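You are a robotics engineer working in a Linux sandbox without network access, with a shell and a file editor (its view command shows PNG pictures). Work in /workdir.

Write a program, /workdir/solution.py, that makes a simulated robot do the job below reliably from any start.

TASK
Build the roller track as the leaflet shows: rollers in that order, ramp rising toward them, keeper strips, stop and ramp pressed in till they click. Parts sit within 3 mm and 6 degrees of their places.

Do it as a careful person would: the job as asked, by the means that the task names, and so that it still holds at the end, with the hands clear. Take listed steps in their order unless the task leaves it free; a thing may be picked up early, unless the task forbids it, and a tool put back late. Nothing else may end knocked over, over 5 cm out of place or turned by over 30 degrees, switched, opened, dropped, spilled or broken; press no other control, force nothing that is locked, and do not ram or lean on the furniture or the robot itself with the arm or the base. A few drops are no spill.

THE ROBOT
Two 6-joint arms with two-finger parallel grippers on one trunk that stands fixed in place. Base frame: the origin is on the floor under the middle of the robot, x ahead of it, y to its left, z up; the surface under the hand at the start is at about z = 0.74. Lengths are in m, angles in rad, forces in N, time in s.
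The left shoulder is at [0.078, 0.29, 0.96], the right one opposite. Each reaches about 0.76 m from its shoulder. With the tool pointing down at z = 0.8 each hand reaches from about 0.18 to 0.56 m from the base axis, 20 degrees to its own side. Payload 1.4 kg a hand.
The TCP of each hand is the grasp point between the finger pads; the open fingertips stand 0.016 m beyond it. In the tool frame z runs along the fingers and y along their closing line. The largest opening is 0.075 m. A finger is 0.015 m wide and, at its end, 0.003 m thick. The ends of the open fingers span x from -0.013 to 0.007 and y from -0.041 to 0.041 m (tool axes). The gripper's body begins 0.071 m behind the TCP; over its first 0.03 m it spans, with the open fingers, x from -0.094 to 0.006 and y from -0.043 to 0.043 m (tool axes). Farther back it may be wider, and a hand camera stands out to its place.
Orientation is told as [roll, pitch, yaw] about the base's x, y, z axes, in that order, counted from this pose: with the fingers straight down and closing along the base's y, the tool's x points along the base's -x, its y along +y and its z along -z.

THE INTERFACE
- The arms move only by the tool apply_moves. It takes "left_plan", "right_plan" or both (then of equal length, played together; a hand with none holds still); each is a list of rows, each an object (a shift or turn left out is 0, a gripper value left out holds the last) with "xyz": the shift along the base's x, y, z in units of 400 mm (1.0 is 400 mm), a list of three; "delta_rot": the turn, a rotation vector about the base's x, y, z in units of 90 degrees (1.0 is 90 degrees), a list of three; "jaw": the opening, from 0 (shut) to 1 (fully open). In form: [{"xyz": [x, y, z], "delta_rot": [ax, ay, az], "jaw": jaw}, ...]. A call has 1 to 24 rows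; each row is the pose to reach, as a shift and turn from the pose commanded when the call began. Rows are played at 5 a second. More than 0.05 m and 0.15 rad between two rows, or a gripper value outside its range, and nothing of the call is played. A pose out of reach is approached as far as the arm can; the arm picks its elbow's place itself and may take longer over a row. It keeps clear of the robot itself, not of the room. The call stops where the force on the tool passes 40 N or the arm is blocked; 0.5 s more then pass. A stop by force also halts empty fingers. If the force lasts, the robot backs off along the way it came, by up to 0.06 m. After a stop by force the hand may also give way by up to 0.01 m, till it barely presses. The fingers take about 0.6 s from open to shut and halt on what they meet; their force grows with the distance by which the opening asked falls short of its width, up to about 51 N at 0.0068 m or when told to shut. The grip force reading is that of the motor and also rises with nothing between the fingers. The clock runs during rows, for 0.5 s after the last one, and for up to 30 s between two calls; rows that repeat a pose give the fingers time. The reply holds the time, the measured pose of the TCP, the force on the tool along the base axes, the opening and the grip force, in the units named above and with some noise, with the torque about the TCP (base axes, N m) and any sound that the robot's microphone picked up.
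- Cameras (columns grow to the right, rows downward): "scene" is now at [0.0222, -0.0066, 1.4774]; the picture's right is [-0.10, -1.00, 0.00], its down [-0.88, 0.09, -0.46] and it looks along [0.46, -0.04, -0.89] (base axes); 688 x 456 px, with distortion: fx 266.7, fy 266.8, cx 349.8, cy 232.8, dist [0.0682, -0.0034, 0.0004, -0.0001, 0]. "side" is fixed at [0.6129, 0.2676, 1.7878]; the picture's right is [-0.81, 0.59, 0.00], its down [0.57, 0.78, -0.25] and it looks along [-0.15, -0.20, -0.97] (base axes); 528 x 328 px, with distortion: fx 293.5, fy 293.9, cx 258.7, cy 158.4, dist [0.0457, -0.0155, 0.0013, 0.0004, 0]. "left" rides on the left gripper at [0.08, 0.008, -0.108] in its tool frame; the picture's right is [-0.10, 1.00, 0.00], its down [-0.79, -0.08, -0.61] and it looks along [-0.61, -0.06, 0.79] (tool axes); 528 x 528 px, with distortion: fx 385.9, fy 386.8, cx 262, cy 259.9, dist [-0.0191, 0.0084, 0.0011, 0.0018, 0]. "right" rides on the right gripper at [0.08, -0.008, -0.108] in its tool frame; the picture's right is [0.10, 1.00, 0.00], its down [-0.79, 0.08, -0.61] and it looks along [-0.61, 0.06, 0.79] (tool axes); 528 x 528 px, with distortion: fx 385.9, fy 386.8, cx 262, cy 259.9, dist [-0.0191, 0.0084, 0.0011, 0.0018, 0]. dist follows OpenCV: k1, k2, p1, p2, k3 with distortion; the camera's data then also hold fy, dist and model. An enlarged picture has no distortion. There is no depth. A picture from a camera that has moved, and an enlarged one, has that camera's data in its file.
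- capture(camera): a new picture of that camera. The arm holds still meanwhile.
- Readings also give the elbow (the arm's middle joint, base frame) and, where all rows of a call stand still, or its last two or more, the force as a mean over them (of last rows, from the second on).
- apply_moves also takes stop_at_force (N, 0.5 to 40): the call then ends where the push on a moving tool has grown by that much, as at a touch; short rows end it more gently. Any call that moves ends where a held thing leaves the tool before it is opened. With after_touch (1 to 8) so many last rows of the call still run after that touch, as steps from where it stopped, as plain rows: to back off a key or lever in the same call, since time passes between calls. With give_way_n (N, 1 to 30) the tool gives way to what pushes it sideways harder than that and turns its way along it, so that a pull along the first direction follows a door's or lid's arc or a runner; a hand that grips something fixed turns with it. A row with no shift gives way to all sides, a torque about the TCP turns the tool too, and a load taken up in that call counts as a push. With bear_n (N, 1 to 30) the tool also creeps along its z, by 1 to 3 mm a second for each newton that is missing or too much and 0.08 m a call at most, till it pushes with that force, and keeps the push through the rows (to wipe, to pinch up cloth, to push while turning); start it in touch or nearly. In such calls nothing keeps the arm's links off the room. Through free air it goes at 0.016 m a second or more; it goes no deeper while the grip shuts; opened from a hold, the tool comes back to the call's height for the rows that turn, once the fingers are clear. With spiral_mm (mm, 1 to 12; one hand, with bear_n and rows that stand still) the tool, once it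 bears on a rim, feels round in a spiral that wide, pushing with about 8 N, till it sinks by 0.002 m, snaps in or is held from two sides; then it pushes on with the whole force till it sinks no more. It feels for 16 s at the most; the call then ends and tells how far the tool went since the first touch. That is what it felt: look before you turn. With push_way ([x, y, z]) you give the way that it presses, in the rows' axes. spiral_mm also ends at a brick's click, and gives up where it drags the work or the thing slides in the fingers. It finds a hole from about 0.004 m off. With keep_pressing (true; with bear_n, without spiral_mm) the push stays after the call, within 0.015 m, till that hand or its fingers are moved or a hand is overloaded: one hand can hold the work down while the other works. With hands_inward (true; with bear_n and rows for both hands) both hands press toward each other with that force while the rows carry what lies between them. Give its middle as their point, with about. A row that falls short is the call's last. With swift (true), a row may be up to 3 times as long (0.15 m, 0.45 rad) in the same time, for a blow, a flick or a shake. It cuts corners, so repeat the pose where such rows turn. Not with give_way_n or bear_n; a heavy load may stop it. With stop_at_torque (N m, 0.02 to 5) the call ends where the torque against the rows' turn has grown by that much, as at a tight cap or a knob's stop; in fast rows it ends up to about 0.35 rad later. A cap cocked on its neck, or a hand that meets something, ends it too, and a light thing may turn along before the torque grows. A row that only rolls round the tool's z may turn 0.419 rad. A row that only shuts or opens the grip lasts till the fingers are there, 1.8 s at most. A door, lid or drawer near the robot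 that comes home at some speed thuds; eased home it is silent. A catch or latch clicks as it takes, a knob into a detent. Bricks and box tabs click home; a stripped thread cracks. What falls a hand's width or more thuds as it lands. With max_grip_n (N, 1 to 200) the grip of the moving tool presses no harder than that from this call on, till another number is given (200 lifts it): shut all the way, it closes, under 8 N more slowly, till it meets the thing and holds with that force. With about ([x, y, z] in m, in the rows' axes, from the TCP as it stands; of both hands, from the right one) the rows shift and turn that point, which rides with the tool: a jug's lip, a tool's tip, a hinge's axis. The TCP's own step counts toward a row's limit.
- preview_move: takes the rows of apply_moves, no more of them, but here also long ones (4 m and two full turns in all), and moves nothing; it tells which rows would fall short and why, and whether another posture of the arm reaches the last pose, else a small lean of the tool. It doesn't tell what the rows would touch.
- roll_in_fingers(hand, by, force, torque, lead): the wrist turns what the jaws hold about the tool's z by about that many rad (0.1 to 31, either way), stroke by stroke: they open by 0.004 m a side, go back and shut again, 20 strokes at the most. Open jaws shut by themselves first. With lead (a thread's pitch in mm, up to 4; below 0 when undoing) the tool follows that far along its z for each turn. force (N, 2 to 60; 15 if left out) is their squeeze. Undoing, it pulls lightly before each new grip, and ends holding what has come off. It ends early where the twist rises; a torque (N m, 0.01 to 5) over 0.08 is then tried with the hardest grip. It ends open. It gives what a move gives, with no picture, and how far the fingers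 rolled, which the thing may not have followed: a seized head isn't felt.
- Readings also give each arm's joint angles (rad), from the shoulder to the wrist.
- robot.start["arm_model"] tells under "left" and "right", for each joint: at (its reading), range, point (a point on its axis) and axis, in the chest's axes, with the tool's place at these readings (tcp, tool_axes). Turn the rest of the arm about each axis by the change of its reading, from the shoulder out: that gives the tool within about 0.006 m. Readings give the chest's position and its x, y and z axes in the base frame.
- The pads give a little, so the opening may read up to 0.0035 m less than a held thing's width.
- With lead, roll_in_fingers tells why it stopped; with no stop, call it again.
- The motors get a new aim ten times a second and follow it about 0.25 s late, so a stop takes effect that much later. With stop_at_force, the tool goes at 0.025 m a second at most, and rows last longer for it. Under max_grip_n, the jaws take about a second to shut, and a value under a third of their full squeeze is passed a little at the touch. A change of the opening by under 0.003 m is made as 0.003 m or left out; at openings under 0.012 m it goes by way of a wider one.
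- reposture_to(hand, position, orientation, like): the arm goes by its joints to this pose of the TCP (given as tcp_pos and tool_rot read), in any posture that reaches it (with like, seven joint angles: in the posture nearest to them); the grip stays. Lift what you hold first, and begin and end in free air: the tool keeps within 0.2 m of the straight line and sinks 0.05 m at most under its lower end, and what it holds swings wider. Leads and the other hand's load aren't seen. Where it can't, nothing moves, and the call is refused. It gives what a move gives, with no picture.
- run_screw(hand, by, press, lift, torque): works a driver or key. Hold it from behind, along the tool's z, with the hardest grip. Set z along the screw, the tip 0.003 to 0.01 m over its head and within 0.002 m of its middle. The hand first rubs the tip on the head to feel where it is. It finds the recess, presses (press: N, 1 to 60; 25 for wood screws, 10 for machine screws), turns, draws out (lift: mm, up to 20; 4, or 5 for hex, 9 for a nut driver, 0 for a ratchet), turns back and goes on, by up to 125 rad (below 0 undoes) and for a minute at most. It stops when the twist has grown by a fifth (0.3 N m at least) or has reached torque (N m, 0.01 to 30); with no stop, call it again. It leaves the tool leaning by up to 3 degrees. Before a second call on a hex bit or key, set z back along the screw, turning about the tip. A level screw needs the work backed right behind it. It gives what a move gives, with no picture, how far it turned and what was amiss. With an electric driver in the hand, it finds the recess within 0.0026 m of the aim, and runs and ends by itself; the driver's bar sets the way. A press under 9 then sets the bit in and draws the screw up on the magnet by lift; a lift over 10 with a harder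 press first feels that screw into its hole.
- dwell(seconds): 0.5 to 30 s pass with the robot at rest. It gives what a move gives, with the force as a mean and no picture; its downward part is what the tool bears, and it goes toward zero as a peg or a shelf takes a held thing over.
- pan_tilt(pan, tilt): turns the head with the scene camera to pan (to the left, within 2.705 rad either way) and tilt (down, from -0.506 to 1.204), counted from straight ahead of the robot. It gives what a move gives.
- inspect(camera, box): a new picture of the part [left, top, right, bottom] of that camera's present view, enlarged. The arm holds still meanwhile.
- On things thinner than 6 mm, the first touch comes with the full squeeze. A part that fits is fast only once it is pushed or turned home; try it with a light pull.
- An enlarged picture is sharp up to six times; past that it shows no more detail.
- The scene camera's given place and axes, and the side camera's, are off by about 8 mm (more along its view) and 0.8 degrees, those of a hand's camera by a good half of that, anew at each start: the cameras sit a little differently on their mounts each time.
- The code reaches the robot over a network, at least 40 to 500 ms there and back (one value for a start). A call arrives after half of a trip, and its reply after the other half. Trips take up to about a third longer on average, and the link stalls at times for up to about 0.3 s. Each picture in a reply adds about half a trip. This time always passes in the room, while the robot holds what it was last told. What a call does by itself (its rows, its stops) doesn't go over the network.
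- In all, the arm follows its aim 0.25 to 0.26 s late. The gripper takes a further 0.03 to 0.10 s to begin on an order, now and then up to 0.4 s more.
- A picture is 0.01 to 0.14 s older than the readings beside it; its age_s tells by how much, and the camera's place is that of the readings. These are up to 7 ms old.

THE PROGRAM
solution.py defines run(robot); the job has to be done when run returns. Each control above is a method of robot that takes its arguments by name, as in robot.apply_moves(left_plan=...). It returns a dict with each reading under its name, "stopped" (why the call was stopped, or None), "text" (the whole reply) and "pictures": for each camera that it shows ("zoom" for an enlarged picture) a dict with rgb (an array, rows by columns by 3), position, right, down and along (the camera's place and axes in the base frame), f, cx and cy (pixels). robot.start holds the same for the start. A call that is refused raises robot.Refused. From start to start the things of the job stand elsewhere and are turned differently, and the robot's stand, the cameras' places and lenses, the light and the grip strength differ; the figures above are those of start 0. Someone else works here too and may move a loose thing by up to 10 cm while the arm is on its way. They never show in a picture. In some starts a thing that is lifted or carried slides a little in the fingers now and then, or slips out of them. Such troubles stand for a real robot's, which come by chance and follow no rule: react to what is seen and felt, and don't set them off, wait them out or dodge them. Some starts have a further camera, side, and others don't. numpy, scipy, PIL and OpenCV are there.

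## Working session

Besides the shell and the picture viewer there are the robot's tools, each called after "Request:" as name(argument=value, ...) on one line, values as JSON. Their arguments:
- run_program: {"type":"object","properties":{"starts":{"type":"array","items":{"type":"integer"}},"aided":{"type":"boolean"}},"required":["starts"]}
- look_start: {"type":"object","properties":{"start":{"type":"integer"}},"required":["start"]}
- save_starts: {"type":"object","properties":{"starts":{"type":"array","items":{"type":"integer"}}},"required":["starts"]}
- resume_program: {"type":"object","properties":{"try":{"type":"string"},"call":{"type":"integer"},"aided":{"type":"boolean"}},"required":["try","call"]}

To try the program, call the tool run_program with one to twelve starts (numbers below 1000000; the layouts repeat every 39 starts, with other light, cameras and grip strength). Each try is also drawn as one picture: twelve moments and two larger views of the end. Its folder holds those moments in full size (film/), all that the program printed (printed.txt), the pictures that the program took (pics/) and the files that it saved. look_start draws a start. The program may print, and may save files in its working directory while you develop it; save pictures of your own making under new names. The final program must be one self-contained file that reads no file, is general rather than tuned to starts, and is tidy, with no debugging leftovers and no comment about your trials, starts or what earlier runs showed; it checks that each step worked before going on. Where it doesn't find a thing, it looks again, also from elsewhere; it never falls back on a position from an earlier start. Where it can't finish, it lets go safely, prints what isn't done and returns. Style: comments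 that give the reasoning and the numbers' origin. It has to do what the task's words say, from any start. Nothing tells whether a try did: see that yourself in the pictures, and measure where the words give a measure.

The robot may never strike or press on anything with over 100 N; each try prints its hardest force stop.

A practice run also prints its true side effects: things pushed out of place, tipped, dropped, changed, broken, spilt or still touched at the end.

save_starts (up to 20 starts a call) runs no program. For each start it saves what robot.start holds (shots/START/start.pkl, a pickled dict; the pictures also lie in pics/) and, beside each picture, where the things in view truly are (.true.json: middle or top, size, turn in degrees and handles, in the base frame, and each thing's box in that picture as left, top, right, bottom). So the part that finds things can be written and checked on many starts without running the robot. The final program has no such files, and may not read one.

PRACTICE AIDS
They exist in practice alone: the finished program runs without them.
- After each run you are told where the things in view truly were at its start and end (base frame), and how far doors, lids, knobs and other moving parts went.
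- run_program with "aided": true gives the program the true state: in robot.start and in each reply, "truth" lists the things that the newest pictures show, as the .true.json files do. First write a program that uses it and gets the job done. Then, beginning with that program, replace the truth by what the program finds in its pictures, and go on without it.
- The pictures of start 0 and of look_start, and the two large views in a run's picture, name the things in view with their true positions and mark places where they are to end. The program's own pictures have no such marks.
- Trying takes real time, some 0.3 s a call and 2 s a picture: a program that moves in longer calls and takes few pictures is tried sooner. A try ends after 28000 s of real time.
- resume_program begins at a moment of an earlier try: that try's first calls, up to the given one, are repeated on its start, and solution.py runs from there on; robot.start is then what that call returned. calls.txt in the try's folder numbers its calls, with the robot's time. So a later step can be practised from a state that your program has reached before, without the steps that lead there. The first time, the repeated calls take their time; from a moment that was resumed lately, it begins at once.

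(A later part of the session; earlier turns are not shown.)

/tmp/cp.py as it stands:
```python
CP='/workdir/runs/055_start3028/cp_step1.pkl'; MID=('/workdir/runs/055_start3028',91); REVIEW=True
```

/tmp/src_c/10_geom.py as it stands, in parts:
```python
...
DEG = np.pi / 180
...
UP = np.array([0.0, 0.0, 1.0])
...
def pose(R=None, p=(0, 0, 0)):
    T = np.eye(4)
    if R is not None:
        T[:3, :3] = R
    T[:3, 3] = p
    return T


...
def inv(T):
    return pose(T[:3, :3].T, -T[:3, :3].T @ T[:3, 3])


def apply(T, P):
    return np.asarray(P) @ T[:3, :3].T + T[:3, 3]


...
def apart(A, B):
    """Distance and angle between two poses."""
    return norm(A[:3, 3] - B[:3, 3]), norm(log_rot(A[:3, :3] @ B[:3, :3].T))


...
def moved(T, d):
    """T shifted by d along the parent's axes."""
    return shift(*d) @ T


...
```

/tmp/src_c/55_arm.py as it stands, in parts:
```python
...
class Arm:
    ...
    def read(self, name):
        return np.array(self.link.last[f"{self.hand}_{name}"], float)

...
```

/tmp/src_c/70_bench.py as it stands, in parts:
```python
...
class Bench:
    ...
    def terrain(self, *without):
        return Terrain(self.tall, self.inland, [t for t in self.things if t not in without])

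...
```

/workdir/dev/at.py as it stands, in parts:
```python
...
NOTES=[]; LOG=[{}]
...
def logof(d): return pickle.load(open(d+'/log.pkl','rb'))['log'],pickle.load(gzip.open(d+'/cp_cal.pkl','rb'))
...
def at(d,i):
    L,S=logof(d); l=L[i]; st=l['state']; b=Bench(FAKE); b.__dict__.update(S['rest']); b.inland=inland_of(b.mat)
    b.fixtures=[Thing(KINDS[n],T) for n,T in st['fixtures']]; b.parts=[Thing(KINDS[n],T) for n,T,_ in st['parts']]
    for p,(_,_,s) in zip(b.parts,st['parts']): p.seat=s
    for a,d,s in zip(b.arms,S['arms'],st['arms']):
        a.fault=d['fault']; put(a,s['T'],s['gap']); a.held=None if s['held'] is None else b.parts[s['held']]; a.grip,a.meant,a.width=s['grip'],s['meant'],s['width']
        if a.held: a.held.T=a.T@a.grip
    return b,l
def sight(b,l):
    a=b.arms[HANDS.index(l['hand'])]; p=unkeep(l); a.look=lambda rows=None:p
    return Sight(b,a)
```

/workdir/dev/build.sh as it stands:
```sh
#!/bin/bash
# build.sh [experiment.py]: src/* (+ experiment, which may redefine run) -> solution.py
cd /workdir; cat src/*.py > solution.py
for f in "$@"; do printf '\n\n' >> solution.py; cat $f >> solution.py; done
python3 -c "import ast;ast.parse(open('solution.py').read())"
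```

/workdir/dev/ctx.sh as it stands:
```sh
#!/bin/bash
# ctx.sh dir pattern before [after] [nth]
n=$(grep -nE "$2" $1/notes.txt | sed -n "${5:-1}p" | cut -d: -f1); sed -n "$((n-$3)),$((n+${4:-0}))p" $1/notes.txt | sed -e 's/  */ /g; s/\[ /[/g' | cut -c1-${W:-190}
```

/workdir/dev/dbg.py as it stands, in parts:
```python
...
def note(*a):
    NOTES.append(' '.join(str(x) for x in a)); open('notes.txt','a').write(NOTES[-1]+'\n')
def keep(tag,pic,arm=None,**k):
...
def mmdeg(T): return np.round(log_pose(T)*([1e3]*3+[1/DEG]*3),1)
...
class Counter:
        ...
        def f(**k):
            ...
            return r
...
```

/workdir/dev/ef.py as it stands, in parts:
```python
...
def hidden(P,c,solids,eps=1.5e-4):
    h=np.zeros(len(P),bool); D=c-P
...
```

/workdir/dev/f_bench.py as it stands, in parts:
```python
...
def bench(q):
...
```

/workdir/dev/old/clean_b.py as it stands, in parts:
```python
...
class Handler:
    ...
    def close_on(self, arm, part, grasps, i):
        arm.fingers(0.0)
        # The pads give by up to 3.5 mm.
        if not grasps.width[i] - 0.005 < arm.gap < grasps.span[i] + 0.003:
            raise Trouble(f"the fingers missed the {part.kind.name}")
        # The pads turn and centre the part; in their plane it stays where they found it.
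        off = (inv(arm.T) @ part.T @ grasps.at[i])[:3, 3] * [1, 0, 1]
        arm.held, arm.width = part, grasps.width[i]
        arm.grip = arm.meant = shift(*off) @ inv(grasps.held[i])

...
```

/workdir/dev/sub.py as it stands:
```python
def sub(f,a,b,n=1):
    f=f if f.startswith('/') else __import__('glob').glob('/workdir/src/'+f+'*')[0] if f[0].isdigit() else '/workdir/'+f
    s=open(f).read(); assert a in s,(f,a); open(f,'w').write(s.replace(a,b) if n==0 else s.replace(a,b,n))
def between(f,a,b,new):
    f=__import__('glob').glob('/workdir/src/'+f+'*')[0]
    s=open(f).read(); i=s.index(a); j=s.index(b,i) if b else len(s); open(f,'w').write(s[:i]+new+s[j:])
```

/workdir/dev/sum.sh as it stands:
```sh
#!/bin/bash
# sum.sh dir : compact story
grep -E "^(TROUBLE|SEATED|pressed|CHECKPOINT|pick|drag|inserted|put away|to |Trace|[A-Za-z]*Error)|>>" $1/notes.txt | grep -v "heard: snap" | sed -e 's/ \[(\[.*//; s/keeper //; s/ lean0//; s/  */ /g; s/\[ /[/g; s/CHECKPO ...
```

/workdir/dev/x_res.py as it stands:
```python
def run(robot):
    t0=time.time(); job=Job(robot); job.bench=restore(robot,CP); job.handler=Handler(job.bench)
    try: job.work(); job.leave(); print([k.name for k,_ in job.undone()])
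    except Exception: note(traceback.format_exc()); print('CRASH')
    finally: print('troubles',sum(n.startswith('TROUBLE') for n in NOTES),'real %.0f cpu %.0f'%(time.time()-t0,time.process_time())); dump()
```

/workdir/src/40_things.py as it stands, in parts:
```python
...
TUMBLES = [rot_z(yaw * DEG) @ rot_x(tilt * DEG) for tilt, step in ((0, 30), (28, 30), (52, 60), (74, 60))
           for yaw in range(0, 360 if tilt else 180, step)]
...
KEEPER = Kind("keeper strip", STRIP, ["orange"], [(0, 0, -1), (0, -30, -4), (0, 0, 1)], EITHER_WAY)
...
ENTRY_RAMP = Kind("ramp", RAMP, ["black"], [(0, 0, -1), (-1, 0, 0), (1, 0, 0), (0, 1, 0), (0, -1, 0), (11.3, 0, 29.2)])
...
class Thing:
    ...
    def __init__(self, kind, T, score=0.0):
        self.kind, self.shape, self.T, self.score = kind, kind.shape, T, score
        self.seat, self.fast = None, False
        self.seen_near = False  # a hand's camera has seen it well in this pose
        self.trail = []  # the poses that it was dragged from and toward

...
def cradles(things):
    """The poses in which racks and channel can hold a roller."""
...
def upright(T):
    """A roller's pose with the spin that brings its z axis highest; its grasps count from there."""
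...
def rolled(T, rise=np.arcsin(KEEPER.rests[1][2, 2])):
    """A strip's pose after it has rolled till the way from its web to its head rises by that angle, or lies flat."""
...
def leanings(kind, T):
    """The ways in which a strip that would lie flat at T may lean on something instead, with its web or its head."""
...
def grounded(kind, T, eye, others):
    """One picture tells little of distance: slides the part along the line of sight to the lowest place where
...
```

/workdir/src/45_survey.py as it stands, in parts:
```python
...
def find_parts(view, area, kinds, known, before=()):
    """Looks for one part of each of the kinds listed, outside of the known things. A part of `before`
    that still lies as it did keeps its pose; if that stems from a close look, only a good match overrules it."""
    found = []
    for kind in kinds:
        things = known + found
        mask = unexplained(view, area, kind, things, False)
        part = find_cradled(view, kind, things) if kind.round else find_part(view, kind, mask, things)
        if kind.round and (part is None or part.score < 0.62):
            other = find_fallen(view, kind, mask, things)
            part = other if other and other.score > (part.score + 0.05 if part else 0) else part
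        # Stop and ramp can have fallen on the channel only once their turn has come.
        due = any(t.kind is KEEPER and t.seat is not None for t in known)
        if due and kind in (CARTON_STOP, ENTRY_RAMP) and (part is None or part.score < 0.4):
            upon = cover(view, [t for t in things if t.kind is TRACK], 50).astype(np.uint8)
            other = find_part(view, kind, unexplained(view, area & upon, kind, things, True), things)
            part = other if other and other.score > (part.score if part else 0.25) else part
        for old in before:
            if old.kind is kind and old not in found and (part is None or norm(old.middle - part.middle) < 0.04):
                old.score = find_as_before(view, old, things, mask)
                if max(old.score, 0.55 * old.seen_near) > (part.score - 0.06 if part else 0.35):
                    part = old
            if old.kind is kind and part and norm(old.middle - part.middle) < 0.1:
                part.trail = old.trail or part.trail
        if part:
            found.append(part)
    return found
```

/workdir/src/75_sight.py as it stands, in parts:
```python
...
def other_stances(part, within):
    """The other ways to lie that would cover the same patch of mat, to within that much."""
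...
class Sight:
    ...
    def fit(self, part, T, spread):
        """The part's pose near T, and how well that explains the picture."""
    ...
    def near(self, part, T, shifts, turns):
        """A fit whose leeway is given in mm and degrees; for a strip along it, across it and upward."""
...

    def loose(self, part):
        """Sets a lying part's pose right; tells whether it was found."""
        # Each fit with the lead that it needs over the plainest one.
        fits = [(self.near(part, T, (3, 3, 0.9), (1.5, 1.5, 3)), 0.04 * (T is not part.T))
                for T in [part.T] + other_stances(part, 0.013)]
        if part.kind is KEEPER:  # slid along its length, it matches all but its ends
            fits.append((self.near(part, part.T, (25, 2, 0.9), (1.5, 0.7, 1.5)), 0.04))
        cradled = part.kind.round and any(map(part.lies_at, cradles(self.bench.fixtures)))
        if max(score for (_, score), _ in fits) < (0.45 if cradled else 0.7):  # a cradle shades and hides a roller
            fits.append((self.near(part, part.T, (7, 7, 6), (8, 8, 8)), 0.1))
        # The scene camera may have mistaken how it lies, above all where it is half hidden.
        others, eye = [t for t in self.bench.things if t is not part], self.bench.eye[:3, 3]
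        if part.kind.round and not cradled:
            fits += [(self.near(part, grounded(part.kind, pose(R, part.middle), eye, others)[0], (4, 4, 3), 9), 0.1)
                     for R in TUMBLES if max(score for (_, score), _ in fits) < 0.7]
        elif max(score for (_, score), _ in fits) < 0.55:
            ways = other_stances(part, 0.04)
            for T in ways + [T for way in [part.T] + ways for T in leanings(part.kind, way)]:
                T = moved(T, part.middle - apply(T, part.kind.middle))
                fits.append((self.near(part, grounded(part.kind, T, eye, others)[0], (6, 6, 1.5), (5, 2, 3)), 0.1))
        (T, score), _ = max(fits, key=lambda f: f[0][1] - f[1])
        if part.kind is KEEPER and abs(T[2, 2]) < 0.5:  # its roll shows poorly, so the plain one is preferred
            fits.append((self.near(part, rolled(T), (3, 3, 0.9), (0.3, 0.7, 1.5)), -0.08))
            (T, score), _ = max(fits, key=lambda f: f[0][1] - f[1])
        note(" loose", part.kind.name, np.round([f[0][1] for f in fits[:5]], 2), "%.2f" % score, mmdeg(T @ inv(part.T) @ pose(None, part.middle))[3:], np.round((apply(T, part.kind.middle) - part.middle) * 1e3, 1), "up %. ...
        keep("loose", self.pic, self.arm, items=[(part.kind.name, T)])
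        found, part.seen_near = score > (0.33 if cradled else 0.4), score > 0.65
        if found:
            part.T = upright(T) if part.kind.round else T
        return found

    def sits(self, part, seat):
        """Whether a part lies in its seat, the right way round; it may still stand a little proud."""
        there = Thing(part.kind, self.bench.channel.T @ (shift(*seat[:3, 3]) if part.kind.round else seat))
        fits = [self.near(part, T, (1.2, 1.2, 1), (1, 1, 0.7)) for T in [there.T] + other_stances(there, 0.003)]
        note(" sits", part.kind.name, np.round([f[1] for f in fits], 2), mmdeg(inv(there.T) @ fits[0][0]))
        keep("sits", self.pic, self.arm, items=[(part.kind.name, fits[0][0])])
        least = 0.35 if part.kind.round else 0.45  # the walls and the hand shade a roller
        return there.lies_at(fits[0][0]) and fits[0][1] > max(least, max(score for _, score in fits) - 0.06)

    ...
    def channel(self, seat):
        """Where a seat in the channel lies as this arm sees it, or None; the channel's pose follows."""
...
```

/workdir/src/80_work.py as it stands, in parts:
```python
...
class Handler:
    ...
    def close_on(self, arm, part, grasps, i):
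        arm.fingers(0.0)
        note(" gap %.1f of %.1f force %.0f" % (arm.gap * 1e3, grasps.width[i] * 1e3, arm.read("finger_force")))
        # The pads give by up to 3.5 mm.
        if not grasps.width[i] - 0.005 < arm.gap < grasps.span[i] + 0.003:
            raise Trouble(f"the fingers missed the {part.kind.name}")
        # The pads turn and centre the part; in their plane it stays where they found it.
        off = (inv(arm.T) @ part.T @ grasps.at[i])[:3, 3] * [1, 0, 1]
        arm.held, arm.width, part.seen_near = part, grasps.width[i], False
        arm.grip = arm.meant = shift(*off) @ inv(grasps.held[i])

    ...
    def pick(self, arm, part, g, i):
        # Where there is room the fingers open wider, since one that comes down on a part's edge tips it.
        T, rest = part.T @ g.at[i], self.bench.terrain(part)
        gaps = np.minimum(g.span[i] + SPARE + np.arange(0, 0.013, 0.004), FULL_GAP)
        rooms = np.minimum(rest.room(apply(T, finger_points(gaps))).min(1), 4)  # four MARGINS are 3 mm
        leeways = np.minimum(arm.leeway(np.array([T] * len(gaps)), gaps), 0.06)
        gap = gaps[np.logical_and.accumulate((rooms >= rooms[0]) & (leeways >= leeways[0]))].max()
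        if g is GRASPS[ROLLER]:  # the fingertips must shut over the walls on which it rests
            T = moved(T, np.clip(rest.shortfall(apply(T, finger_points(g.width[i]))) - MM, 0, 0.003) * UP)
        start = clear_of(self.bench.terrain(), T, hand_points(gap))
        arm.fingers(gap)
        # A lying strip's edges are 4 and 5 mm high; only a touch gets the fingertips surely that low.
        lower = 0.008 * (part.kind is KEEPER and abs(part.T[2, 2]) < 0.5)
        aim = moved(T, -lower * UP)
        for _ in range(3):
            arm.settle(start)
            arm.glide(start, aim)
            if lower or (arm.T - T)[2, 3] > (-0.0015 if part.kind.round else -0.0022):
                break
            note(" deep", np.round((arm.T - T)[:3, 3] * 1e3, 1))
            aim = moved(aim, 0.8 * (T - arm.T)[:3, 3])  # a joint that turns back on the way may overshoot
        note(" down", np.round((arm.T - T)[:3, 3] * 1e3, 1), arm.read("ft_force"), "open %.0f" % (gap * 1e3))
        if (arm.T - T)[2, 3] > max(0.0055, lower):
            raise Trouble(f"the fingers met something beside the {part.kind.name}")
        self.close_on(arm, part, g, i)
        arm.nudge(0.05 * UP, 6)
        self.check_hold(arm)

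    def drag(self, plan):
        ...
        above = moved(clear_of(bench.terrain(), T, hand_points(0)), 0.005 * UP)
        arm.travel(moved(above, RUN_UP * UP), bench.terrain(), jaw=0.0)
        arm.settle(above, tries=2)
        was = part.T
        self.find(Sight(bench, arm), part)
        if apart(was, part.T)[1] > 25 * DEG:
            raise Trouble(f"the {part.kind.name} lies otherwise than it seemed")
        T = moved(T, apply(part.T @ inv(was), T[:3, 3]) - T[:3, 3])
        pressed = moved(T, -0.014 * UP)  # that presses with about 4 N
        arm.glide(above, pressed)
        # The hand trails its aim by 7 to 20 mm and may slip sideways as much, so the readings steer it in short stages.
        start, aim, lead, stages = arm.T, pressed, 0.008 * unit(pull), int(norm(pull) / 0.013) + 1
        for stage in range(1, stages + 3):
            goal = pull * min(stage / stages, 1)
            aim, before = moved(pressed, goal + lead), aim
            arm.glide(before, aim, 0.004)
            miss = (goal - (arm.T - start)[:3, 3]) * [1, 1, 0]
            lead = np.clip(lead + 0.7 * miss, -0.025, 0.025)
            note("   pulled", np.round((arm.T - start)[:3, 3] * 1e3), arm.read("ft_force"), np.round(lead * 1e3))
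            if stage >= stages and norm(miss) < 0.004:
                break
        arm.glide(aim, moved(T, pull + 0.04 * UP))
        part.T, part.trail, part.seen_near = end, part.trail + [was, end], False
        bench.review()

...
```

```bash
cd /workdir; dev/sum.sh runs/056_start3028 150 | head -80
```

```text
drag strip left [0.563 0.174 0.779] [0.34 0.06 -0.94] [0.025 0. 0. ]
pick strip left cost 9.7 [0.59 0.083 0.745] w38 tip[-40 0 19] dir[-0.5 -0.87 0. ]
to right w13 tip[0 0 30] dir[0. 0. -1.]
inserted 1 0
SEATED strip t 1278
pressed True -1.5
CP step2 call 480 t 1310.3
drag stop right [0.269 -0.217 0.777] [0. 0. -1.] [0.032 -0.032 0. ]
pick stop right cost 12.3 [0.301 -0.248 0.752] w50 tip[7 0 50] dir[1. -0. -0.]
pick stop right cost 6.8 [0.291 -0.203 0.751] w50 tip[6 0 46] dir[0.87 -0. -0.5 ]
pick stop left cost 0.0 [0.269 0.221 0.776] w21 tip[0 0 49] dir[0. 0. -1.]
inserted 1 0
SEATED stop t 1486
pressed True 1.1
CP step3 call 591 t 1514.3
pick ramp left cost 16.0 [0.222 0.137 0.755] w43 tip[2 0 32] dir[0.87 0. 0.5 ]
pick ramp left cost 7.2 [0.224 0.138 0.759] w29 tip[0 1 13] dir[0. 0.26 -0.97]
 >> 597 apply_moves left hand out of reach, approached as far as the arm can: row 12 (row 12: the arm would meet the robot's body; short by 0.004 m an
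TROUBLE a pose is out of reach
pick ramp right cost 5.3 [0.224 0.138 0.761] w43 tip[-6 0 32] dir[0. 0. -1.]
TROUBLE no way to take the ramp
pick ramp left cost 16.0 [0.222 0.137 0.755] w43 tip[2 0 32] dir[0.87 0. 0.5 ]
pick ramp left cost 7.7 [0.224 0.139 0.759] w43 tip[-5 0 23] dir[-0.26 0. -0.97]
TROUBLE no way to take the ramp
pick ramp left cost 16.0 [0.222 0.137 0.755] w43 tip[2 0 32] dir[0.87 0. 0.5 ]
pick ramp left cost 7.5 [0.224 0.138 0.759] w29 tip[0 2 14] dir[0. 0.5 -0.87]
TROUBLE no way to take the ramp
pick ramp left cost 16.0 [0.221 0.137 0.755] w43 tip[2 0 32] dir[0.87 0. 0.5 ]
pick ramp left cost 10.2 [0.224 0.138 0.759] w29 tip[0 1 13] dir[0. 0.26 -0.97]
 >> 677 apply_moves left hand out of reach, approached as far as the arm can: row 12 (row 12: the arm would meet the robot's body; short by 0.006 m an
TROUBLE a pose is out of reach
pick ramp left cost 16.0 [0.221 0.137 0.755] w43 tip[2 0 32] dir[0.87 0. 0.5 ]
pick ramp left cost 10.7 [0.224 0.138 0.759] w43 tip[-5 0 23] dir[-0.26 0. -0.97]
TROUBLE no way to take the ramp
pick ramp left cost 16.0 [0.221 0.137 0.755] w43 tip[2 0 32] dir[0.87 0. 0.5 ]
pick ramp left cost 10.5 [0.224 0.139 0.759] w29 tip[0 2 14] dir[0. 0.5 -0.87]
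TROUBLE no way to take the ramp
pick ramp right cost 8.3 [0.223 0.138 0.761] w43 tip[-6 0 32] dir[0. 0. -1.]
TROUBLE no way to take the ramp
pick ramp left cost 16.0 [0.221 0.137 0.755] w43 tip[2 0 32] dir[0.87 0. 0.5 ]
pick ramp left cost 13.1 [0.223 0.138 0.76 ] w29 tip[0 1 13] dir[0. 0.26 -0.97]
 >> 757 apply_moves left hand out of reach, approached as far as the arm can: row 12 (row 12: the arm would meet the robot's body; short by 0.006 m an
TROUBLE a pose is out of reach
pick ramp left cost 11.2 [0.223 0.138 0.761] w43 tip[-6 0 32] dir[0. 0. -1.]
pick ramp left cost 16.2 [0.221 0.137 0.754] w43 tip[2 0 32] dir[0.87 0. 0.5 ]
pick ramp left cost 13.8 [0.224 0.139 0.758] w43 tip[-5 0 23] dir[-0.26 0. -0.97]
TROUBLE the pictures of the ramp disagree
pick ramp left cost 16.0 [0.221 0.137 0.755] w43 tip[2 0 32] dir[0.87 0. 0.5 ]
pick ramp left cost 13.8 [0.223 0.138 0.759] w29 tip[0 2 22] dir[0. 0.5 -0.87]
TROUBLE no way to take the ramp
pick ramp left cost 16.0 [0.221 0.137 0.755] w43 tip[2 0 32] dir[0.87 0. 0.5 ]
pick ramp left cost 16.5 [0.223 0.138 0.759] w29 tip[0 2 14] dir[0. 0.5 -0.87]
TROUBLE no way to take the ramp
pick ramp left cost 11.2 [0.223 0.138 0.761] w43 tip[-6 0 32] dir[0. 0. -1.]
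TROUBLE no way to take the ramp
pick ramp left cost 14.9 [0.221 0.137 0.755] w43 tip[2 0 32] dir[0.87 0. 0.5 ]
pick ramp left cost 16.1 [0.223 0.138 0.759] w29 tip[0 1 13] dir[0. 0.26 -0.97]
 >> 863 apply_moves left hand out of reach, approached as far as the arm can: row 12 (row 12: the arm would meet the robot's body; short by 0.006 m an
TROUBLE a pose is out of reach
pick ramp right cost 11.3 [0.223 0.138 0.761] w43 tip[-6 0 32] dir[0. 0. -1.]
TROUBLE no way to take the ramp
pick ramp left cost 14.9 [0.221 0.137 0.755] w43 tip[2 0 32] dir[0.87 0. 0.5 ]
pick ramp right cost 11.1 [0.224 0.139 0.76 ] w43 tip[-5 0 23] dir[-0.26 0. -0.97]
TROUBLE no way to take the ramp
pick ramp left cost 14.2 [0.223 0.138 0.761] w43 tip[-6 0 32] dir[0. 0. -1.]
TROUBLE no way to take the ramp
pick ramp left cost 15.7 [0.223 0.138 0.761] w43 tip[-1 0 23] dir[0.26 0. -0.97]
TROUBLE no way to take the ramp
pick ramp left cost 17.2 [0.223 0.138 0.761] w43 tip[-6 0 32] dir[0. 0. -1.]
pick ramp left cost 16.1 [0.221 0.136 0.754] w43 tip[2 0 32] dir[0.87 0. 0.5 ]
pick ramp left cost 19.3 [0.223 0.139 0.758] w29 tip[0 1 13] dir[0. 0.26 -0.97]
 >> 967 apply_moves left hand out of reach, approached as far as the arm can: row 12 (row 12: the arm would meet the robot's body; short by 0.004 m an
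TROUBLE a pose is out of reach
pick ramp left cost 17.2 [0.223 0.138 0.761] w43 tip[-6 0 32] dir[0. 0. -1.]
pick ramp left cost 13.8 [0.22 0.137 0.754] w43 tip[2 0 32] dir[0.87 0. 0.5 ]
pick ramp left cost 19.8 [0.223 0.139 0.758] w43 tip[-5 0 23] dir[-0.26 0. -0.97]
TROUBLE the pictures of the ramp disagree
pick ramp left cost 17.2 [0.223 0.138 0.761] w43 tip[-6 0 32] dir[0. 0. -1.]
pick ramp left cost 13.9 [0.221 0.137 0.753] w43 tip[2 0 32] dir[0.87 0. 0.5 ]
pick ramp right cost 14.3 [0.224 0.139 0.759] w43 tip[-5 0 23] dir[-0.26 0. -0.97]
```

```bash
cd /workdir; W=200 dev/ctx.sh runs/056_start3028 "^pick ramp" 0 50 | grep -v "channel again\|review"; cat src/15_arm.py
```

```text
pick ramp left cost 16.0 [0.222 0.137 0.755] w43 tip[2 0 32] dir[0.87 0. 0.5 ] lean0
 settle left 0 [1. -0.5 0.1] 0.32
 loose ramp [0.58 0.75 0.78 0.75 0.39] 0.78 [-112. -61.3 126.1] [2.1 1.1 3.9] up 88.7
 #28 loose call 595
pick ramp left cost 7.2 [0.224 0.138 0.759] w29 tip[0 1 13] dir[0. 0.26 -0.97] lean0
 >> 597 apply_moves left hand out of reach, approached as far as the arm can: row 12 (row 12: the arm would meet the robot's body; short by 0.004 m and 0.122 rad)
TROUBLE a pose is out of reach
 regained [-0.1 -0.2 0.4 0.1 0. -0.1]
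 #29 view call 611
pick ramp right cost 5.3 [0.224 0.138 0.761] w43 tip[-6 0 32] dir[0. 0. -1.] lean0
 settle right 0 [-0.6 -0.7 -0.8] 0.51
 loose ramp [0.45 0.52 0.61 0.58 0.59] 0.61 [-42.6 81.1 1.1] [4.6 4.6 -7.4] up -1.3
 #30 loose call 616
TROUBLE no way to take the ramp
 #31 view call 629
pick ramp left cost 16.0 [0.222 0.137 0.755] w43 tip[2 0 32] dir[0.87 0. 0.5 ] lean0
 settle left 0 [1.3 -1.4 0.4] 0.42
 loose ramp [0.62 0.74 0.81 0.73 0.43] 0.81 [-112.1 -61.2 126.1] [2.5 1.5 4.2] up 88.8
 #32 loose call 633
pick ramp left cost 7.7 [0.224 0.139 0.759] w43 tip[-5 0 23] dir[-0.26 0. -0.97] lean0
 settle left 0 [0.8 -0.2 1.4] 0.23
 loose ramp [0.7 0.65 0.52 0.92 0.59] 0.92 [-113.7 -57.5 -127.1] [5.9 2.7 -6.3] up -0.5
 #33 loose call 637
TROUBLE no way to take the ramp
 #34 view call 650
pick ramp left cost 16.0 [0.222 0.137 0.755] w43 tip[2 0 32] dir[0.87 0. 0.5 ] lean0
 settle left 0 [1.9 -0.3 0.1] 0.28
 loose ramp [0.59 0.76 0.79 0.73 0.46] 0.79 [-111.6 -62.1 125.7] [2.2 1.3 4.1] up 88.2
 #35 loose call 654
pick ramp left cost 7.5 [0.224 0.138 0.759] w29 tip[0 2 14] dir[0. 0.5 -0.87] lean0
 settle left 0 [1.4 -1.4 -2.4] 0.41
 loose ramp [0.74 0.77 0.84 0.9 0.76] 0.90 [110.3 55.7 128.9] [4.7 2.7 -7.8] up 1.9
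 #36 loose call 658
TROUBLE no way to take the ramp
 #37 view call 671
pick ramp left cost 16.0 [0.221 0.137 0.755] w43 tip[2 0 32] dir[0.87 0. 0.5 ] lean0
 settle left 0 [1.9 0. 0.8] 0.45
 loose ramp [0.61 0.74 0.81 0.72 0.42] 0.81 [-112.2 -60.9 126.2] [2.1 1.2 4.2] up 88.8
 #38 loose call 675
pick ramp left cost 10.2 [0.224 0.138 0.759] w29 tip[0 1 13] dir[0. 0.26 -0.97] lean0
 >> 677 apply_moves left hand out of reach, approached as far as the arm can: row 12 (row 12: the arm would meet the robot's body; short by 0.006 m and 0.175 rad)
TROUBLE a pose is out of reach
 regained [0.1 -0.5 -0.3 0. 0. 0. ]

# ---------------------------------------------------------------- the arm's geometry

# Ranges, and the joints' places at zero angles (from robot.start["arm_model"]; the same for both
# arms but mirrored).
Q_LOW = np.array([-2.583, -1.535, 0.035, -1.535, 0.035, -2.059])
Q_HIGH = np.array([3.019, 2.059, 3.054, 1.535, 3.106, 2.059])
UPPER_ARM, FOREARM, WRIST_LINK = 0.264, float(np.hypot(0.06, 0.245)), 0.074
WRIST_TO_TCP = np.array([0.044, 0.0, 0.1663])  # tool axes
LEAST_BEND = 0.12  # the elbow is never straightened further; that costs 1 mm of reach
WORKING_BEND = 0.38  # with the elbow straighter than this the readings stray by up to a centimetre


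def chain(hand, q):
    """Tool pose, and a point on and the direction of each joint's axis, at joint angles q."""
    s = SIDE[hand]
    points = np.array([[0.06, 0.3 * s, 0.96], [0.08, 0.3 * s, 0.96], [0.08, 0.3 * s, 1.224],
                       [0.02, 0.3 * s, 1.469], [0.02, 0.3 * s, 1.543], [0.02, 0.3 * s, 1.543]])
    axes = np.array([[0, 0, -s], [0, 1, 0], [0, 1, 0], [0, 1, 0], [-s, 0, 0], [0, 1, 0]], float)
    T = np.eye(4)
    for i in range(6):
        R = rot(axes[i] * q[i])
        T = T @ pose(R, points[i] - R @ points[i])
        points[i], axes[i] = apply(T, points[i]), T[:3, :3] @ axes[i]
    return T @ pose([[1, 0, 0], [0, 0, -s], [0, s, 0]], [0.064, 0.1337 * s, 1.543]), points, axes


def joint_angles(hand, T):
    """Joint angles for the tool poses T (..., 4, 4), elbow up, and how far the arm could still stretch."""
    s = SIDE[hand]
    R = T[..., :3, :3]
    W = T[..., :3, 3] - R @ WRIST_TO_TCP - [0.06, 0.3 * s, 0.96]
    swing = np.arctan2(W[..., 1], W[..., 0])
    c, n = np.cos(swing)[..., None], np.sin(swing)[..., None]
    outward, sideways, upward = c * R[..., 0, :] + n * R[..., 1, :], c * R[..., 1, :] - n * R[..., 0, :], R[..., 2, :]
    q5 = np.arccos(np.clip(-s * sideways[..., 2], -1, 1))
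    pitch = np.arctan2(outward[..., 2], upward[..., 2]) % (2 * np.pi)
    out = np.hypot(W[..., 0], W[..., 1]) - 0.02 - WRIST_LINK * np.sin(pitch)
    high = W[..., 2] - WRIST_LINK * np.cos(pitch)
    span = np.hypot(out, high)
    cosine = (span ** 2 - UPPER_ARM ** 2 - FOREARM ** 2) / (2 * UPPER_ARM * FOREARM)
    bend = np.arccos(np.clip(cosine, -1, np.cos(LEAST_BEND)))
    q2 = np.arctan2(out, high) - np.arctan2(FOREARM * np.sin(bend), UPPER_ARM + FOREARM * np.cos(bend))
    q3 = bend + np.arctan2(0.06, 0.245)
    across = np.cos(pitch)[..., None] * outward - np.sin(pitch)[..., None] * upward
    q6 = s * np.arctan2(across[..., 1], across[..., 0])
    return np.stack([-s * swing, q2, q3, pitch - q2 - q3, q5, q6], -1), UPPER_ARM + FOREARM - MM - span


def tool_poses(hand, q):
    """The tool poses for many sets of joint angles q (..., 6)."""
    s, flat = SIDE[hand], q.reshape(-1, 6)
    leans = np.cumsum(flat[:, 1:4], axis=1) - [0, np.arctan2(0.06, 0.245), 0]
    links = UPPER_ARM, FOREARM, WRIST_LINK
    out, high = 0.02 + np.sin(leans) @ links, np.cos(leans) @ links
    T = np.tile(np.eye(4), (len(flat), 1, 1))
    T[:, :3, :3] = (Rotation.from_euler("ZYX", np.c_[-s * flat[:, 0], leans[:, 2], -s * flat[:, 4]]).as_matrix()
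                    @ Rotation.from_rotvec(np.outer(flat[:, 5], [0, 1, 0])).as_matrix()
                    @ [[1, 0, 0], [0, 0, -s], [0, s, 0]])
    wrists = np.c_[0.06 + out * np.cos(flat[:, 0]), s * (0.3 - out * np.sin(flat[:, 0])), 0.96 + high]
    T[:, :3, 3] = wrists + T[:, :3, :3] @ WRIST_TO_TCP
    return T.reshape(q.shape[:-1] + (4, 4))


CAMERA = np.array([90, 0, -120]) * MM  # the middle of its housing, in tool axes
# The shut hand as balls (tool axes: x, y, z, radius; and the side on which each moves as the fingers open):
# fingertips, the fingers' roots, the body's corners, camera and wrist.
HAND_BALLS = np.array([(x, side * y, z, radius, side * opens) for side in (1, -1) for x, y, z, radius, opens in (
    (0, 0, 10, 7, 1), (0, 12, -55, 12, 1), (-45, 12, -50, 12, 1), (-85, 12, -55, 13, 1),
    (0, 32, -78, 13, 0), (-85, 32, -78, 13, 0))]
    + [(*CAMERA / MM, 28, 0), (-44, 0, -166, 40, 0)]) * [MM, MM, MM, MM, 0.5]
DECK = np.array([0.163, 0.47, 0.865])  # the robot refuses to move a hand in here: x, y and z of the corner


def body_room(hand, T, q, gap):
    """How far hands at the poses T (joint angles q) stay from the deck, the head's post and the own upper arm."""
    balls = HAND_BALLS[:, :3] + np.multiply.outer(gap, np.outer(HAND_BALLS[:, 4], [0, 1, 0]))
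    P = balls @ np.swapaxes(T[..., :3, :3], -1, -2) + T[..., None, :3, 3]
    swing, lean = -SIDE[hand] * q[..., :1], q[..., 1:2]
    outward = np.stack([np.cos(swing), np.sin(swing), 0 * swing], -1)
    along = outward * np.sin(lean)[..., None] + UP * np.cos(lean)[..., None]
    off = P - [0.06, 0.3 * SIDE[hand], 0.96] - 0.02 * outward
    off -= along * np.clip((off * along).sum(-1, keepdims=True), -0.03, UPPER_ARM)
    room = np.min([np.linalg.norm(off, axis=-1) - 0.045, np.hypot(P[..., 0], P[..., 1]) - 0.06,
                   np.max([P[..., 0] - DECK[0], np.abs(P[..., 1]) - DECK[1], P[..., 2] - DECK[2]], axis=0)], axis=0)
    return (room - HAND_BALLS[:, 3]).min(-1)


def gravity_torques(hand, q):
    """The joints' loads (N m) under guessed link masses; only their trend with posture matters."""
    T, P, A = chain(hand, q)
    masses = np.array([0, 1.2, 1.0, 0.4, 0.35, 0.8])
    centres = np.vstack([P[0], (P[1:4] + P[2:5]) / 2, P[4], apply(T, [-0.03, 0, -0.09])])
    return np.array([np.cross(masses[i:] @ (centres[i:] - P[i]), -9.81 * UP) @ A[i] for i in range(6)])
```

```bash
cd /workdir; python3 dev/multi.py 056 3028:28 3028:30 3028:33 3028:36; cat dev/multi.py; grep -n "review" runs/056_start3028/notes.txt | tail -3 | cut -c1-30,200-
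```

```text
# multi.py run start:idx ... : kept pictures of several tries with their items
exec(open('/workdir/dev/lib.py').read())
import functools
@functools.lru_cache(1)
def L(s): return pickle.load(open('/workdir/runs/%s_start%s/log.pkl'%(sys.argv[1],s),'rb'))['log']
ims=[]
for a in sys.argv[2:]:
    s,i=a.split(':'); l=L(s)[int(i)]; p=unkeep(l); items=[(KINDS[n].shape,inv(p.at)@T) for n,T in l.get('items',[])][:1 if l['tag']!='view' else None]; hid=[]
    if l.get('mount') is not None: g=make_gripper(l['gap']); del g.planes[-1]; hid=[(g,inv(l['mount']),0)]
    ims.append(overlay(p,items,hid,scale=400/p.size[0],gam=.75,step=5)[:330])
mont(ims,4,'/tmp/m.png',None,sys.argv[2:])
428: review [('blu*', 0.0), ('*', 0.85), ('ram', 0.78)]
444: review [('blu*', 0.0), ('*', 0.85), ('ram+', 0.68)]
497: review [('blu*', 0.0), ('*', 0.85), ('ram*', 0.68)]
```

View /tmp/m.png

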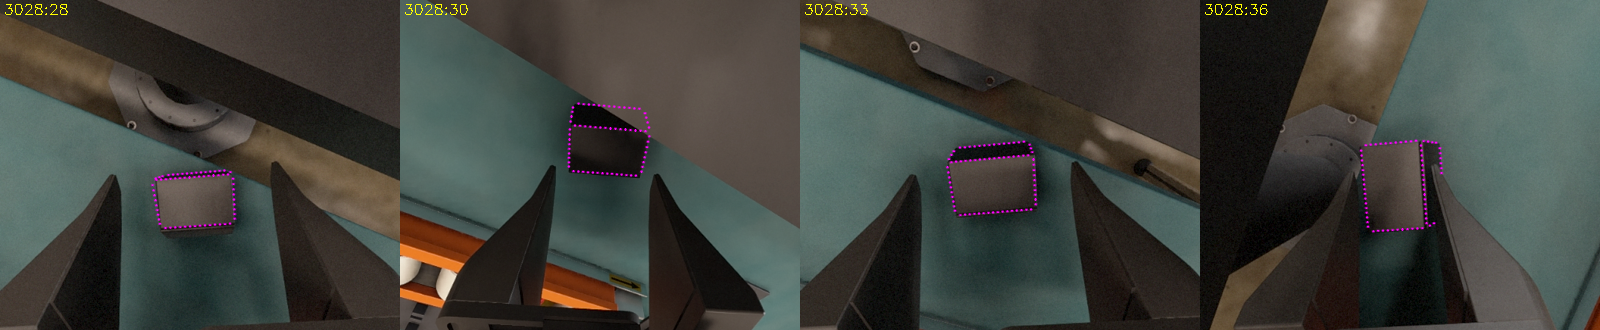

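```bash
cd /workdir; cat > /tmp/t2.py <<'E'
exec(open('/workdir/dev/at.py').read())
import time
def wide(s,part):
    others, eye = [t for t in s.bench.things if t is not part], s.bench.eye[:3, 3]
    out=[]
    for T in [part.T]+other_stances(part, 0.04):
        T = moved(T, part.middle - apply(T, part.kind.middle))
        out.append(s.near(part, grounded(part.kind, T, eye, others)[0], (6, 6, 1.5), (3, 2, 3)))
    return max(out,key=lambda f:f[1])
for d in sys.argv[1:]:
    L,S=logof(d); n=0
    for i,l in enumerate(L):
        if l['tag']!='loose' or l['items'][0][0] not in('ramp','stop'): continue
        n+=1
        if n>6: break
        b,l=at(d,i); s=sight(b,l); part=[p for p in b.parts if p.kind.name==l['items'][0][0]][0]
        was=part.T; s.loose(part); T0=part.T; sc=float(NOTES[-1].split(']')[1].split()[0]); part.T=was
        T1,s1=wide(s,part)
        turn=min(apart(T0,T1@t)[1] for t in part.kind.twins)/DEG
        tr=[t for t in l['truth'] if part.kind.name in t['name']]
        ch=[t for t in l['truth'] if 'channel' in t['name']]
        off=b.channel.middle-ch[0]['centre'] if ch else np.zeros(3); off[2]=0
        e=lambda T:(np.round((apply(T,part.kind.middle)-off-tr[0]['centre'])*1e3),round(np.arccos(T[2,2])/DEG)) if tr else None
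        if turn>15 or sc<0.7: print(d[-13:],i,part.kind.name,'%.2f -> %.2f turn %.0f'%(sc,s1,turn),e(T0),e(T1),tr and tr[0]['tilt'],flush=True)
    print(d[-13:],n,end='; ',flush=True)
E
(timeout 550 python3 /tmp/t2.py runs/056* runs/055* > /tmp/a.txt 2>&1 &  timeout 550 python3 /tmp/t2.py runs/054* runs/053* > /tmp/b.txt 2>&1; wait); cat /tmp/a.txt; echo; cat /tmp/b.txt
```

```text
Traceback (most recent call last):
  File "/tmp/t2.py", line 11, in <module>
    L,S=logof(d); n=0
        ~~~~~^^^
  File "<string>", line 16, in logof
FileNotFoundError: [Errno 2] No such file or directory: 'runs/056_start3028/cp_cal.pkl'

054_start3011 0; 054_start3014 97 stop 0.10 -> 0.11 turn 117 (array([-26., -74.,   1.]), 91) (array([-51., -74.,  24.]), 1) 92
054_start3014 98 stop 0.03 -> 0.03 turn 120 (array([-26., -74.,   1.]), 91) (array([-50., -78.,  24.]), 2) 92
054_start3014 4; 054_start3015 6; 054_start3016 4; 054_start3017 90 stop 0.57 -> 0.57 turn 0 (array([-1., -1.,  0.]), 93) (array([-1., -1.,  0.]), 93) 92
054_start3017 94 stop 0.67 -> 0.68 turn 0 (array([-0.,  2., -0.]), 1) (array([-0.,  2., -1.]), 1) 0
054_start3017 3; 054_start3018 2; 054_start3019 97 stop 0.65 -> 0.65 turn 1 (array([ 0.,  1., -0.]), 0) (array([ 1.,  1., -1.]), 0) 0
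054_start3019 98 stop 0.66 -> 0.65 turn 1 (array([-0.,  1.,  0.]), 1) (array([0., 1., 0.]), 0) 0
054_start3019 5; 054_start3020 105 ramp 0.18 -> 0.17 turn 87 (array([-8., 75.,  0.]), 90) (array([ 1., 62.,  9.]), 92) 90
054_start3020 106 ramp 0.04 -> 0.11 turn 90 (array([-8., 75.,  0.]), 90) (array([-3., 49.,  8.]), 90) 90
054_start3020 6; 054_start3021 102 stop 0.68 -> 0.69 turn 0 (array([ 0.,  2., -0.]), 2) (array([ 0.,  2., -0.]), 2) 0
054_start3021 4; 054_start3022 2; 053_start3003 94 stop 0.69 -> 0.70 turn 1 (array([0., 0., 1.]), 2) (array([-0.,  0., -0.]), 0) 0
053_start3003 4; 053_start3004 2; 053_start3005 0; 053_start3006 3; 053_start3007 2; 053_start3008 4; 053_start3009 2; 053_start3011 0; 053_start3013 2; 053_start3014 0; 
```

```bash
cd /workdir; cp runs/055_start3028/cp_cal.pkl runs/056_start3028/; (timeout 550 python3 /tmp/t2.py runs/056* runs/055* > /tmp/a.txt 2>&1 &  timeout 550 python3 /tmp/t2.py runs/052* runs/050* > /tmp/b.txt 2>&1; wait); cat /tmp/a.txt; echo; cat /tmp/b.txt
```

```text
056_start3028 28 ramp 0.78 -> 0.87 turn 178 (array([-7., -6.,  4.]), 1) (array([-0., -2., -3.]), 86) 90
056_start3028 30 ramp 0.61 -> 0.62 turn 0 (array([-3., -1., -2.]), 91) (array([-2., -1., -2.]), 91) 90
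056_start3028 7; 055_start3011 2; 055_start3023 3; 055_start3024 3; 055_start3025 4; 055_start3026 2; 055_start3027 99 stop 0.69 -> 0.70 turn 1 (array([-1., -1., -0.]), 94) (array([-1., -1., -1.]), 95) 92
055_start3027 2; 055_start3028 0; 055_start3029 2; 055_start3030 2; 055_start3031 3; 
052_start2011 103 stop 0.63 -> 0.68 turn 0 (array([1., 1., 1.]), 2) (array([ 2.,  1., -2.]), 2) 0
052_start2011 4; 052_start2012 2; 052_start2018 3; 052_start2021 2; 052_start2023 2; 052_start2024 102 stop 0.68 -> 0.69 turn 0 (array([-2.,  0.,  1.]), 93) (array([-2.,  0.,  1.]), 93) 92
052_start2024 4; 052_start2025 3; 052_start2029 2; 052_start2035 2; 052_start2037 111 stop 0.65 -> 0.65 turn 0 (array([ 0., -0.,  0.]), 2) (array([ 0., -0.,  0.]), 2) 0
052_start2037 4; /050_start117 90 stop 0.67 -> 0.67 turn 0 (array([-2., -1.,  1.]), 92) (array([-2., -1.,  1.]), 92) 92
/050_start117 97 stop 0.69 -> 0.69 turn 0 (array([-1., -0.,  0.]), 0) (array([-1., -0., -0.]), 0) 0
/050_start117 4; /050_start119 94 stop 0.69 -> 0.69 turn 0 (array([ 2.,  0., -1.]), 91) (array([ 2.,  0., -1.]), 91) 92
/050_start119 100 stop 0.65 -> 0.65 turn 0 (array([ 1.,  1., -0.]), 2) (array([ 1.,  1., -1.]), 2) 0
/050_start119 4; /050_start120 3; /050_start121 2; /050_start122 3; /050_start123 2; /050_start125 2; /050_start127 2; /050_start128 2; /050_start130 88 stop 0.66 -> 0.61 turn 2 (array([-5., -2., -0.]), 1) (array([-5., -3., -1.]), 2) 0
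/050_start130 4; 
```

```bash
cd /workdir; cat > /tmp/e.py <<'E'
exec(open('/workdir/dev/sub.py').read())
between('75','    def loose(self, part):','    def sits(self','''    def loose(self, part):
        """Sets a lying part's pose right; tells whether it was found."""
        def best():
            return max(score for (_, score), _ in fits)

        # Each fit with the lead that it needs over the plainest one.
        kind, fits = part.kind, [(self.near(part, T, (3, 3, 0.9), (1.5, 1.5, 3)), 0.04 * (T is not part.T))
                                 for T in [part.T] + other_stances(part, 0.013)]
        if kind is KEEPER:  # slid along its length, it matches all but its ends
            fits.append((self.near(part, part.T, (25, 2, 0.9), (1.5, 0.7, 1.5)), 0.04))
        cradled = kind.round and any(map(part.lies_at, cradles(self.bench.fixtures)))
        if best() < (0.45 if cradled else 0.7):  # a cradle shades and hides a roller
            fits.append((self.near(part, part.T, (7, 7, 6), (8, 8, 8)), 0.1))
        # The scene camera may have mistaken how it lies, above all where it is half hidden.
        others, eye = [t for t in self.bench.things if t is not part], self.bench.eye[:3, 3]
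        if kind.round and not cradled:
            fits += [(self.near(part, grounded(kind, pose(R, part.middle), eye, others)[0], (4, 4, 3), 9), 0.1)
                     for R in TUMBLES if best() < 0.7]
        elif best() < (0.85 if kind is ENTRY_RAMP else 0.55):  # being nearly a cube, it matches well in any stance
            ways = other_stances(part, 0.04)
            for T in ways + [T for way in [part.T] + ways for T in leanings(kind, way)]:
                T = moved(T, part.middle - apply(T, kind.middle))
                fits.append((self.near(part, grounded(kind, T, eye, others)[0], (6, 6, 1.5), (4, 2, 3)), 0.09))
        # Another stance also has to beat what an earlier close look has shown, if this one can bear that out.
        shown = part.seen_near * (fits[0][0][1] > 0.55)
        fits = [fit for fit in fits if fit[0][1] > shown or apart(fit[0][0], part.T)[1] < 30 * DEG]
        (T, score), _ = max(fits, key=lambda f: f[0][1] - f[1])
        if kind is KEEPER and abs(T[2, 2]) < 0.5:  # its roll shows poorly, so the plain one is preferred
            fits.append((self.near(part, rolled(T), (3, 3, 0.9), (0.3, 0.7, 1.5)), -0.08))
            (T, score), _ = max(fits, key=lambda f: f[0][1] - f[1])
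        note(" loose", part.kind.name, np.round([f[0][1] for f in fits[:5]], 2), "%.2f" % score, mmdeg(T @ inv(part.T) @ pose(None, part.middle))[3:], np.round((apply(T, part.kind.middle) - part.middle) * 1e3, 1), "up %.1f" % (np.arcsin(T[2, 2]) / DEG))
        keep("loose", self.pic, self.arm, items=[(part.kind.name, T)])
        found, part.seen_near = score > (0.33 if cradled else 0.4), max(score, shown)
        if found:
            part.T = upright(T) if kind.round else T
        return found

''')
sub('40',"self.seen_near = False  # a hand's camera has seen it well in this pose","self.seen_near = 0.0  # how well it has matched a close look since it was last touched")
sub('45','max(old.score, 0.55 * old.seen_near)','max(old.score, old.seen_near - 0.1)')
sub('45',"if that stems from a close look, only a good match overrules it.","if that stems from a close look, only as good a match overrules it.")
sub('80','arm.held, arm.width, part.seen_near = part, grasps.width[i], False','arm.held, arm.width = part, grasps.width[i]')
sub('80','''        T, rest = part.T @ g.at[i], self.bench.terrain(part)
        gaps''','''        T, rest, part.seen_near = part.T @ g.at[i], self.bench.terrain(part), 0.0
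        gaps''')
sub('80','''        pressed = moved(T, -0.014 * UP)  # that presses with about 4 N
''','''        pressed, part.seen_near = moved(T, -0.014 * UP), 0.0  # that presses with about 4 N
''')
sub('80','part.T, part.trail, part.seen_near = end, part.trail + [was, end], False','part.T, part.trail = end, part.trail + [was, end]')
E
python3 /tmp/e.py; grep -n seen_near src/*; awk 'length>120' src/* | grep -v "note(\|keep("; sed -n 1,5p runs/056_start3028/calls.txt >/dev/null;  echo "CP='/workdir/runs/056_start3028/cp_step3.pkl'" > /tmp/cp.py; dev/build.sh dev/dbg.py /tmp/cp.py dev/x_res.py; grep -n "1514" runs/056_start3028/calls.txt
```

```text
src/40_things.py:49:        self.seen_near = 0.0  # how well it has matched a close look since it was last touched
src/45_survey.py:333:                if max(old.score, old.seen_near - 0.1) > (part.score - 0.06 if part else 0.35):
src/75_sight.py:92:        shown = part.seen_near * (fits[0][0][1] > 0.55)
src/75_sight.py:100:        found, part.seen_near = score > (0.33 if cradled else 0.4), max(score, shown)
src/80_work.py:72:        T, rest, part.seen_near = part.T @ g.at[i], self.bench.terrain(part), 0.0
src/80_work.py:112:        pressed, part.seen_near = moved(T, -0.014 * UP), 0.0  # that presses with about 4 N
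808:808 1514.3 s dwell
```

Request:
resume_program(try="056_start3028", call=808, aided=true)

```text
start 3028: the program ran to its end; ended at 1802 s after 154 calls; force stops 0; side effects: none; picture: runs/057_start3028/film.png
truly, at the start (base frame, m): track channel middle [0.376, 0.018, 0.756], turned -88.0 degrees; plain roller middle [0.306, 0.335, 0.763], turned 0.0 degrees; brake roller middle [0.372, -0.335, 0.763], turned 0.0 degrees; plain roller middle [0.437, 0.335, 0.763], turned 0.0 degrees; plain roller middle [0.504, 0.335, 0.763], turned 0.0 degrees; brake roller middle [0.503, -0.335, 0.763], turned 0.0 degrees; plain roller middle [0.437, -0.335, 0.763], turned 0.0 degrees; plain roller middle [0.305, -0.335, 0.763], turned 0.0 degrees; entry roller middle [0.371, 0.335, 0.763], turned 0.0 degrees; keeper strip middle [0.277, 0.094, 0.745], turned 83.0 degrees; keeper strip middle [0.458, -0.147, 0.747], turned -89.0 degrees; keeper strip middle [0.586, -0.169, 0.747], turned 100.0 degrees; keeper strip middle [0.62, 0.094, 0.745], turned 100.0 degrees; carton stop middle [0.253, -0.225, 0.751], turned 21.0 degrees; entry ramp middle [0.218, 0.134, 0.755], turned -153.0 degrees
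truly, at the end (base frame, m): track channel middle [0.362, 0.018, 0.756], turned -85.0 degrees; plain roller middle [0.345, 0.199, 0.765], turned -85.0 degrees; brake roller middle [0.364, -0.008, 0.765], turned 95.0 degrees; plain roller middle [0.359, 0.043, 0.765], turned -85.0 degrees; plain roller middle [0.355, 0.095, 0.765], turned -85.0 degrees; brake roller middle [0.35, 0.148, 0.765], turned 95.0 degrees; plain roller middle [0.369, -0.06, 0.765], turned 95.0 degrees; plain roller middle [0.373, -0.112, 0.765], turned 95.0 degrees; entry roller middle [0.378, -0.163, 0.765], turned -85.0 degrees; keeper strip middle [0.399, -0.083, 0.762], turned 95.0 degrees; keeper strip middle [0.38, 0.124, 0.762], turned -85.0 degrees; keeper strip middle [0.324, 0.119, 0.762], turned -85.0 degrees; keeper strip middle [0.343, -0.088, 0.763], turned 95.0 degrees; carton stop middle [0.331, 0.241, 0.791], turned -85.0 degrees; entry ramp middle [0.382, -0.203, 0.764], turned -85.0 degrees
Setback: no way to take the ramp
Setback: the ramp lies otherwise than it seemed
Setback: the ramp lies otherwise than it seemed
[]
troubles 3 real 194 cpu 52
```

```bash
cd /workdir; dev/sum.sh runs/057_start3028 150 | head -40; echo; dev/sum.sh runs/055_start3011 150 | grep -n -B3 -A3 "force\|TROUBLE" | head -70
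```

```text
pick ramp left cost 16.0 [0.222 0.137 0.755] w43 tip[2 0 32] dir[0.87 0. 0.5 ]
TROUBLE no way to take the ramp
drag ramp left [0.22 0.14 0.786] [-0.33 -0.09 -0.94] [0.071 -0.071 0. ]
TROUBLE the ramp lies otherwise than it seemed
drag ramp left [0.221 0.137 0.787] [-0.33 -0.09 -0.94] [0.071 -0.071 0. ]
TROUBLE the ramp lies otherwise than it seemed
drag ramp left [0.232 0.143 0.784] [-0.33 -0.1 -0.94] [0.071 -0.071 0. ]
pick ramp left cost 9.2 [0.292 0.064 0.755] w43 tip[6 0 20] dir[0.97 0. 0.26]
pick ramp left cost 8.1 [0.299 0.066 0.755] w43 tip[-6 0 16] dir[-0.97 0. -0.26]
to right w29 tip[0 0 21] dir[0. 0. -1.]
inserted 1 0
SEATED ramp t 1774
pressed True -0.4
CP step4 call 745 t 1802.3

40-pressed True -0.2
41-drag strip right [0.21 -0.353 0.765] [-0.34 -0.03 -0.94] [0. -0.07 0. ]
42-pick strip right cost 10.2 [0.204 -0.338 0.745] w38 tip[20 0 19] dir[0. -1. 0.07]
43: >> 527 apply_moves stopped in row 3 (right hand): the force on the tool passed its limit at 40 N (the readings are from after the stop); the commande
44:TROUBLE stopped in row 3 (right hand): the force on the tool passed its limit at 40 N (the readings are from after the stop); the commanded pose is no
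45-pick strip right cost 10.2 [0.204 -0.335 0.744] w38 tip[40 0 19] dir[0. -1. 0.07]
46-pick strip right cost 9.8 [0.204 -0.342 0.744] w38 tip[0 0 19] dir[0. -1. 0.07]
47: >> 554 apply_moves stopped in row 1 (right hand): the force on the tool passed its limit at 40 N (the readings are from after the stop); the commande
48:TROUBLE stopped in row 1 (right hand): the force on the tool passed its limit at 40 N (the readings are from after the stop); the commanded pose is no
49-pick strip right cost 10.1 [0.204 -0.342 0.745] w38 tip[20 2 19] dir[-0.26 -0.96 0.07]
50-pick strip right cost 10.3 [0.203 -0.333 0.745] w38 tip[40 0 19] dir[0. -1. 0.07]
51-pick strip right cost 10.3 [0.203 -0.341 0.744] w38 tip[40 0 19] dir[0. -1. 0.07]
```

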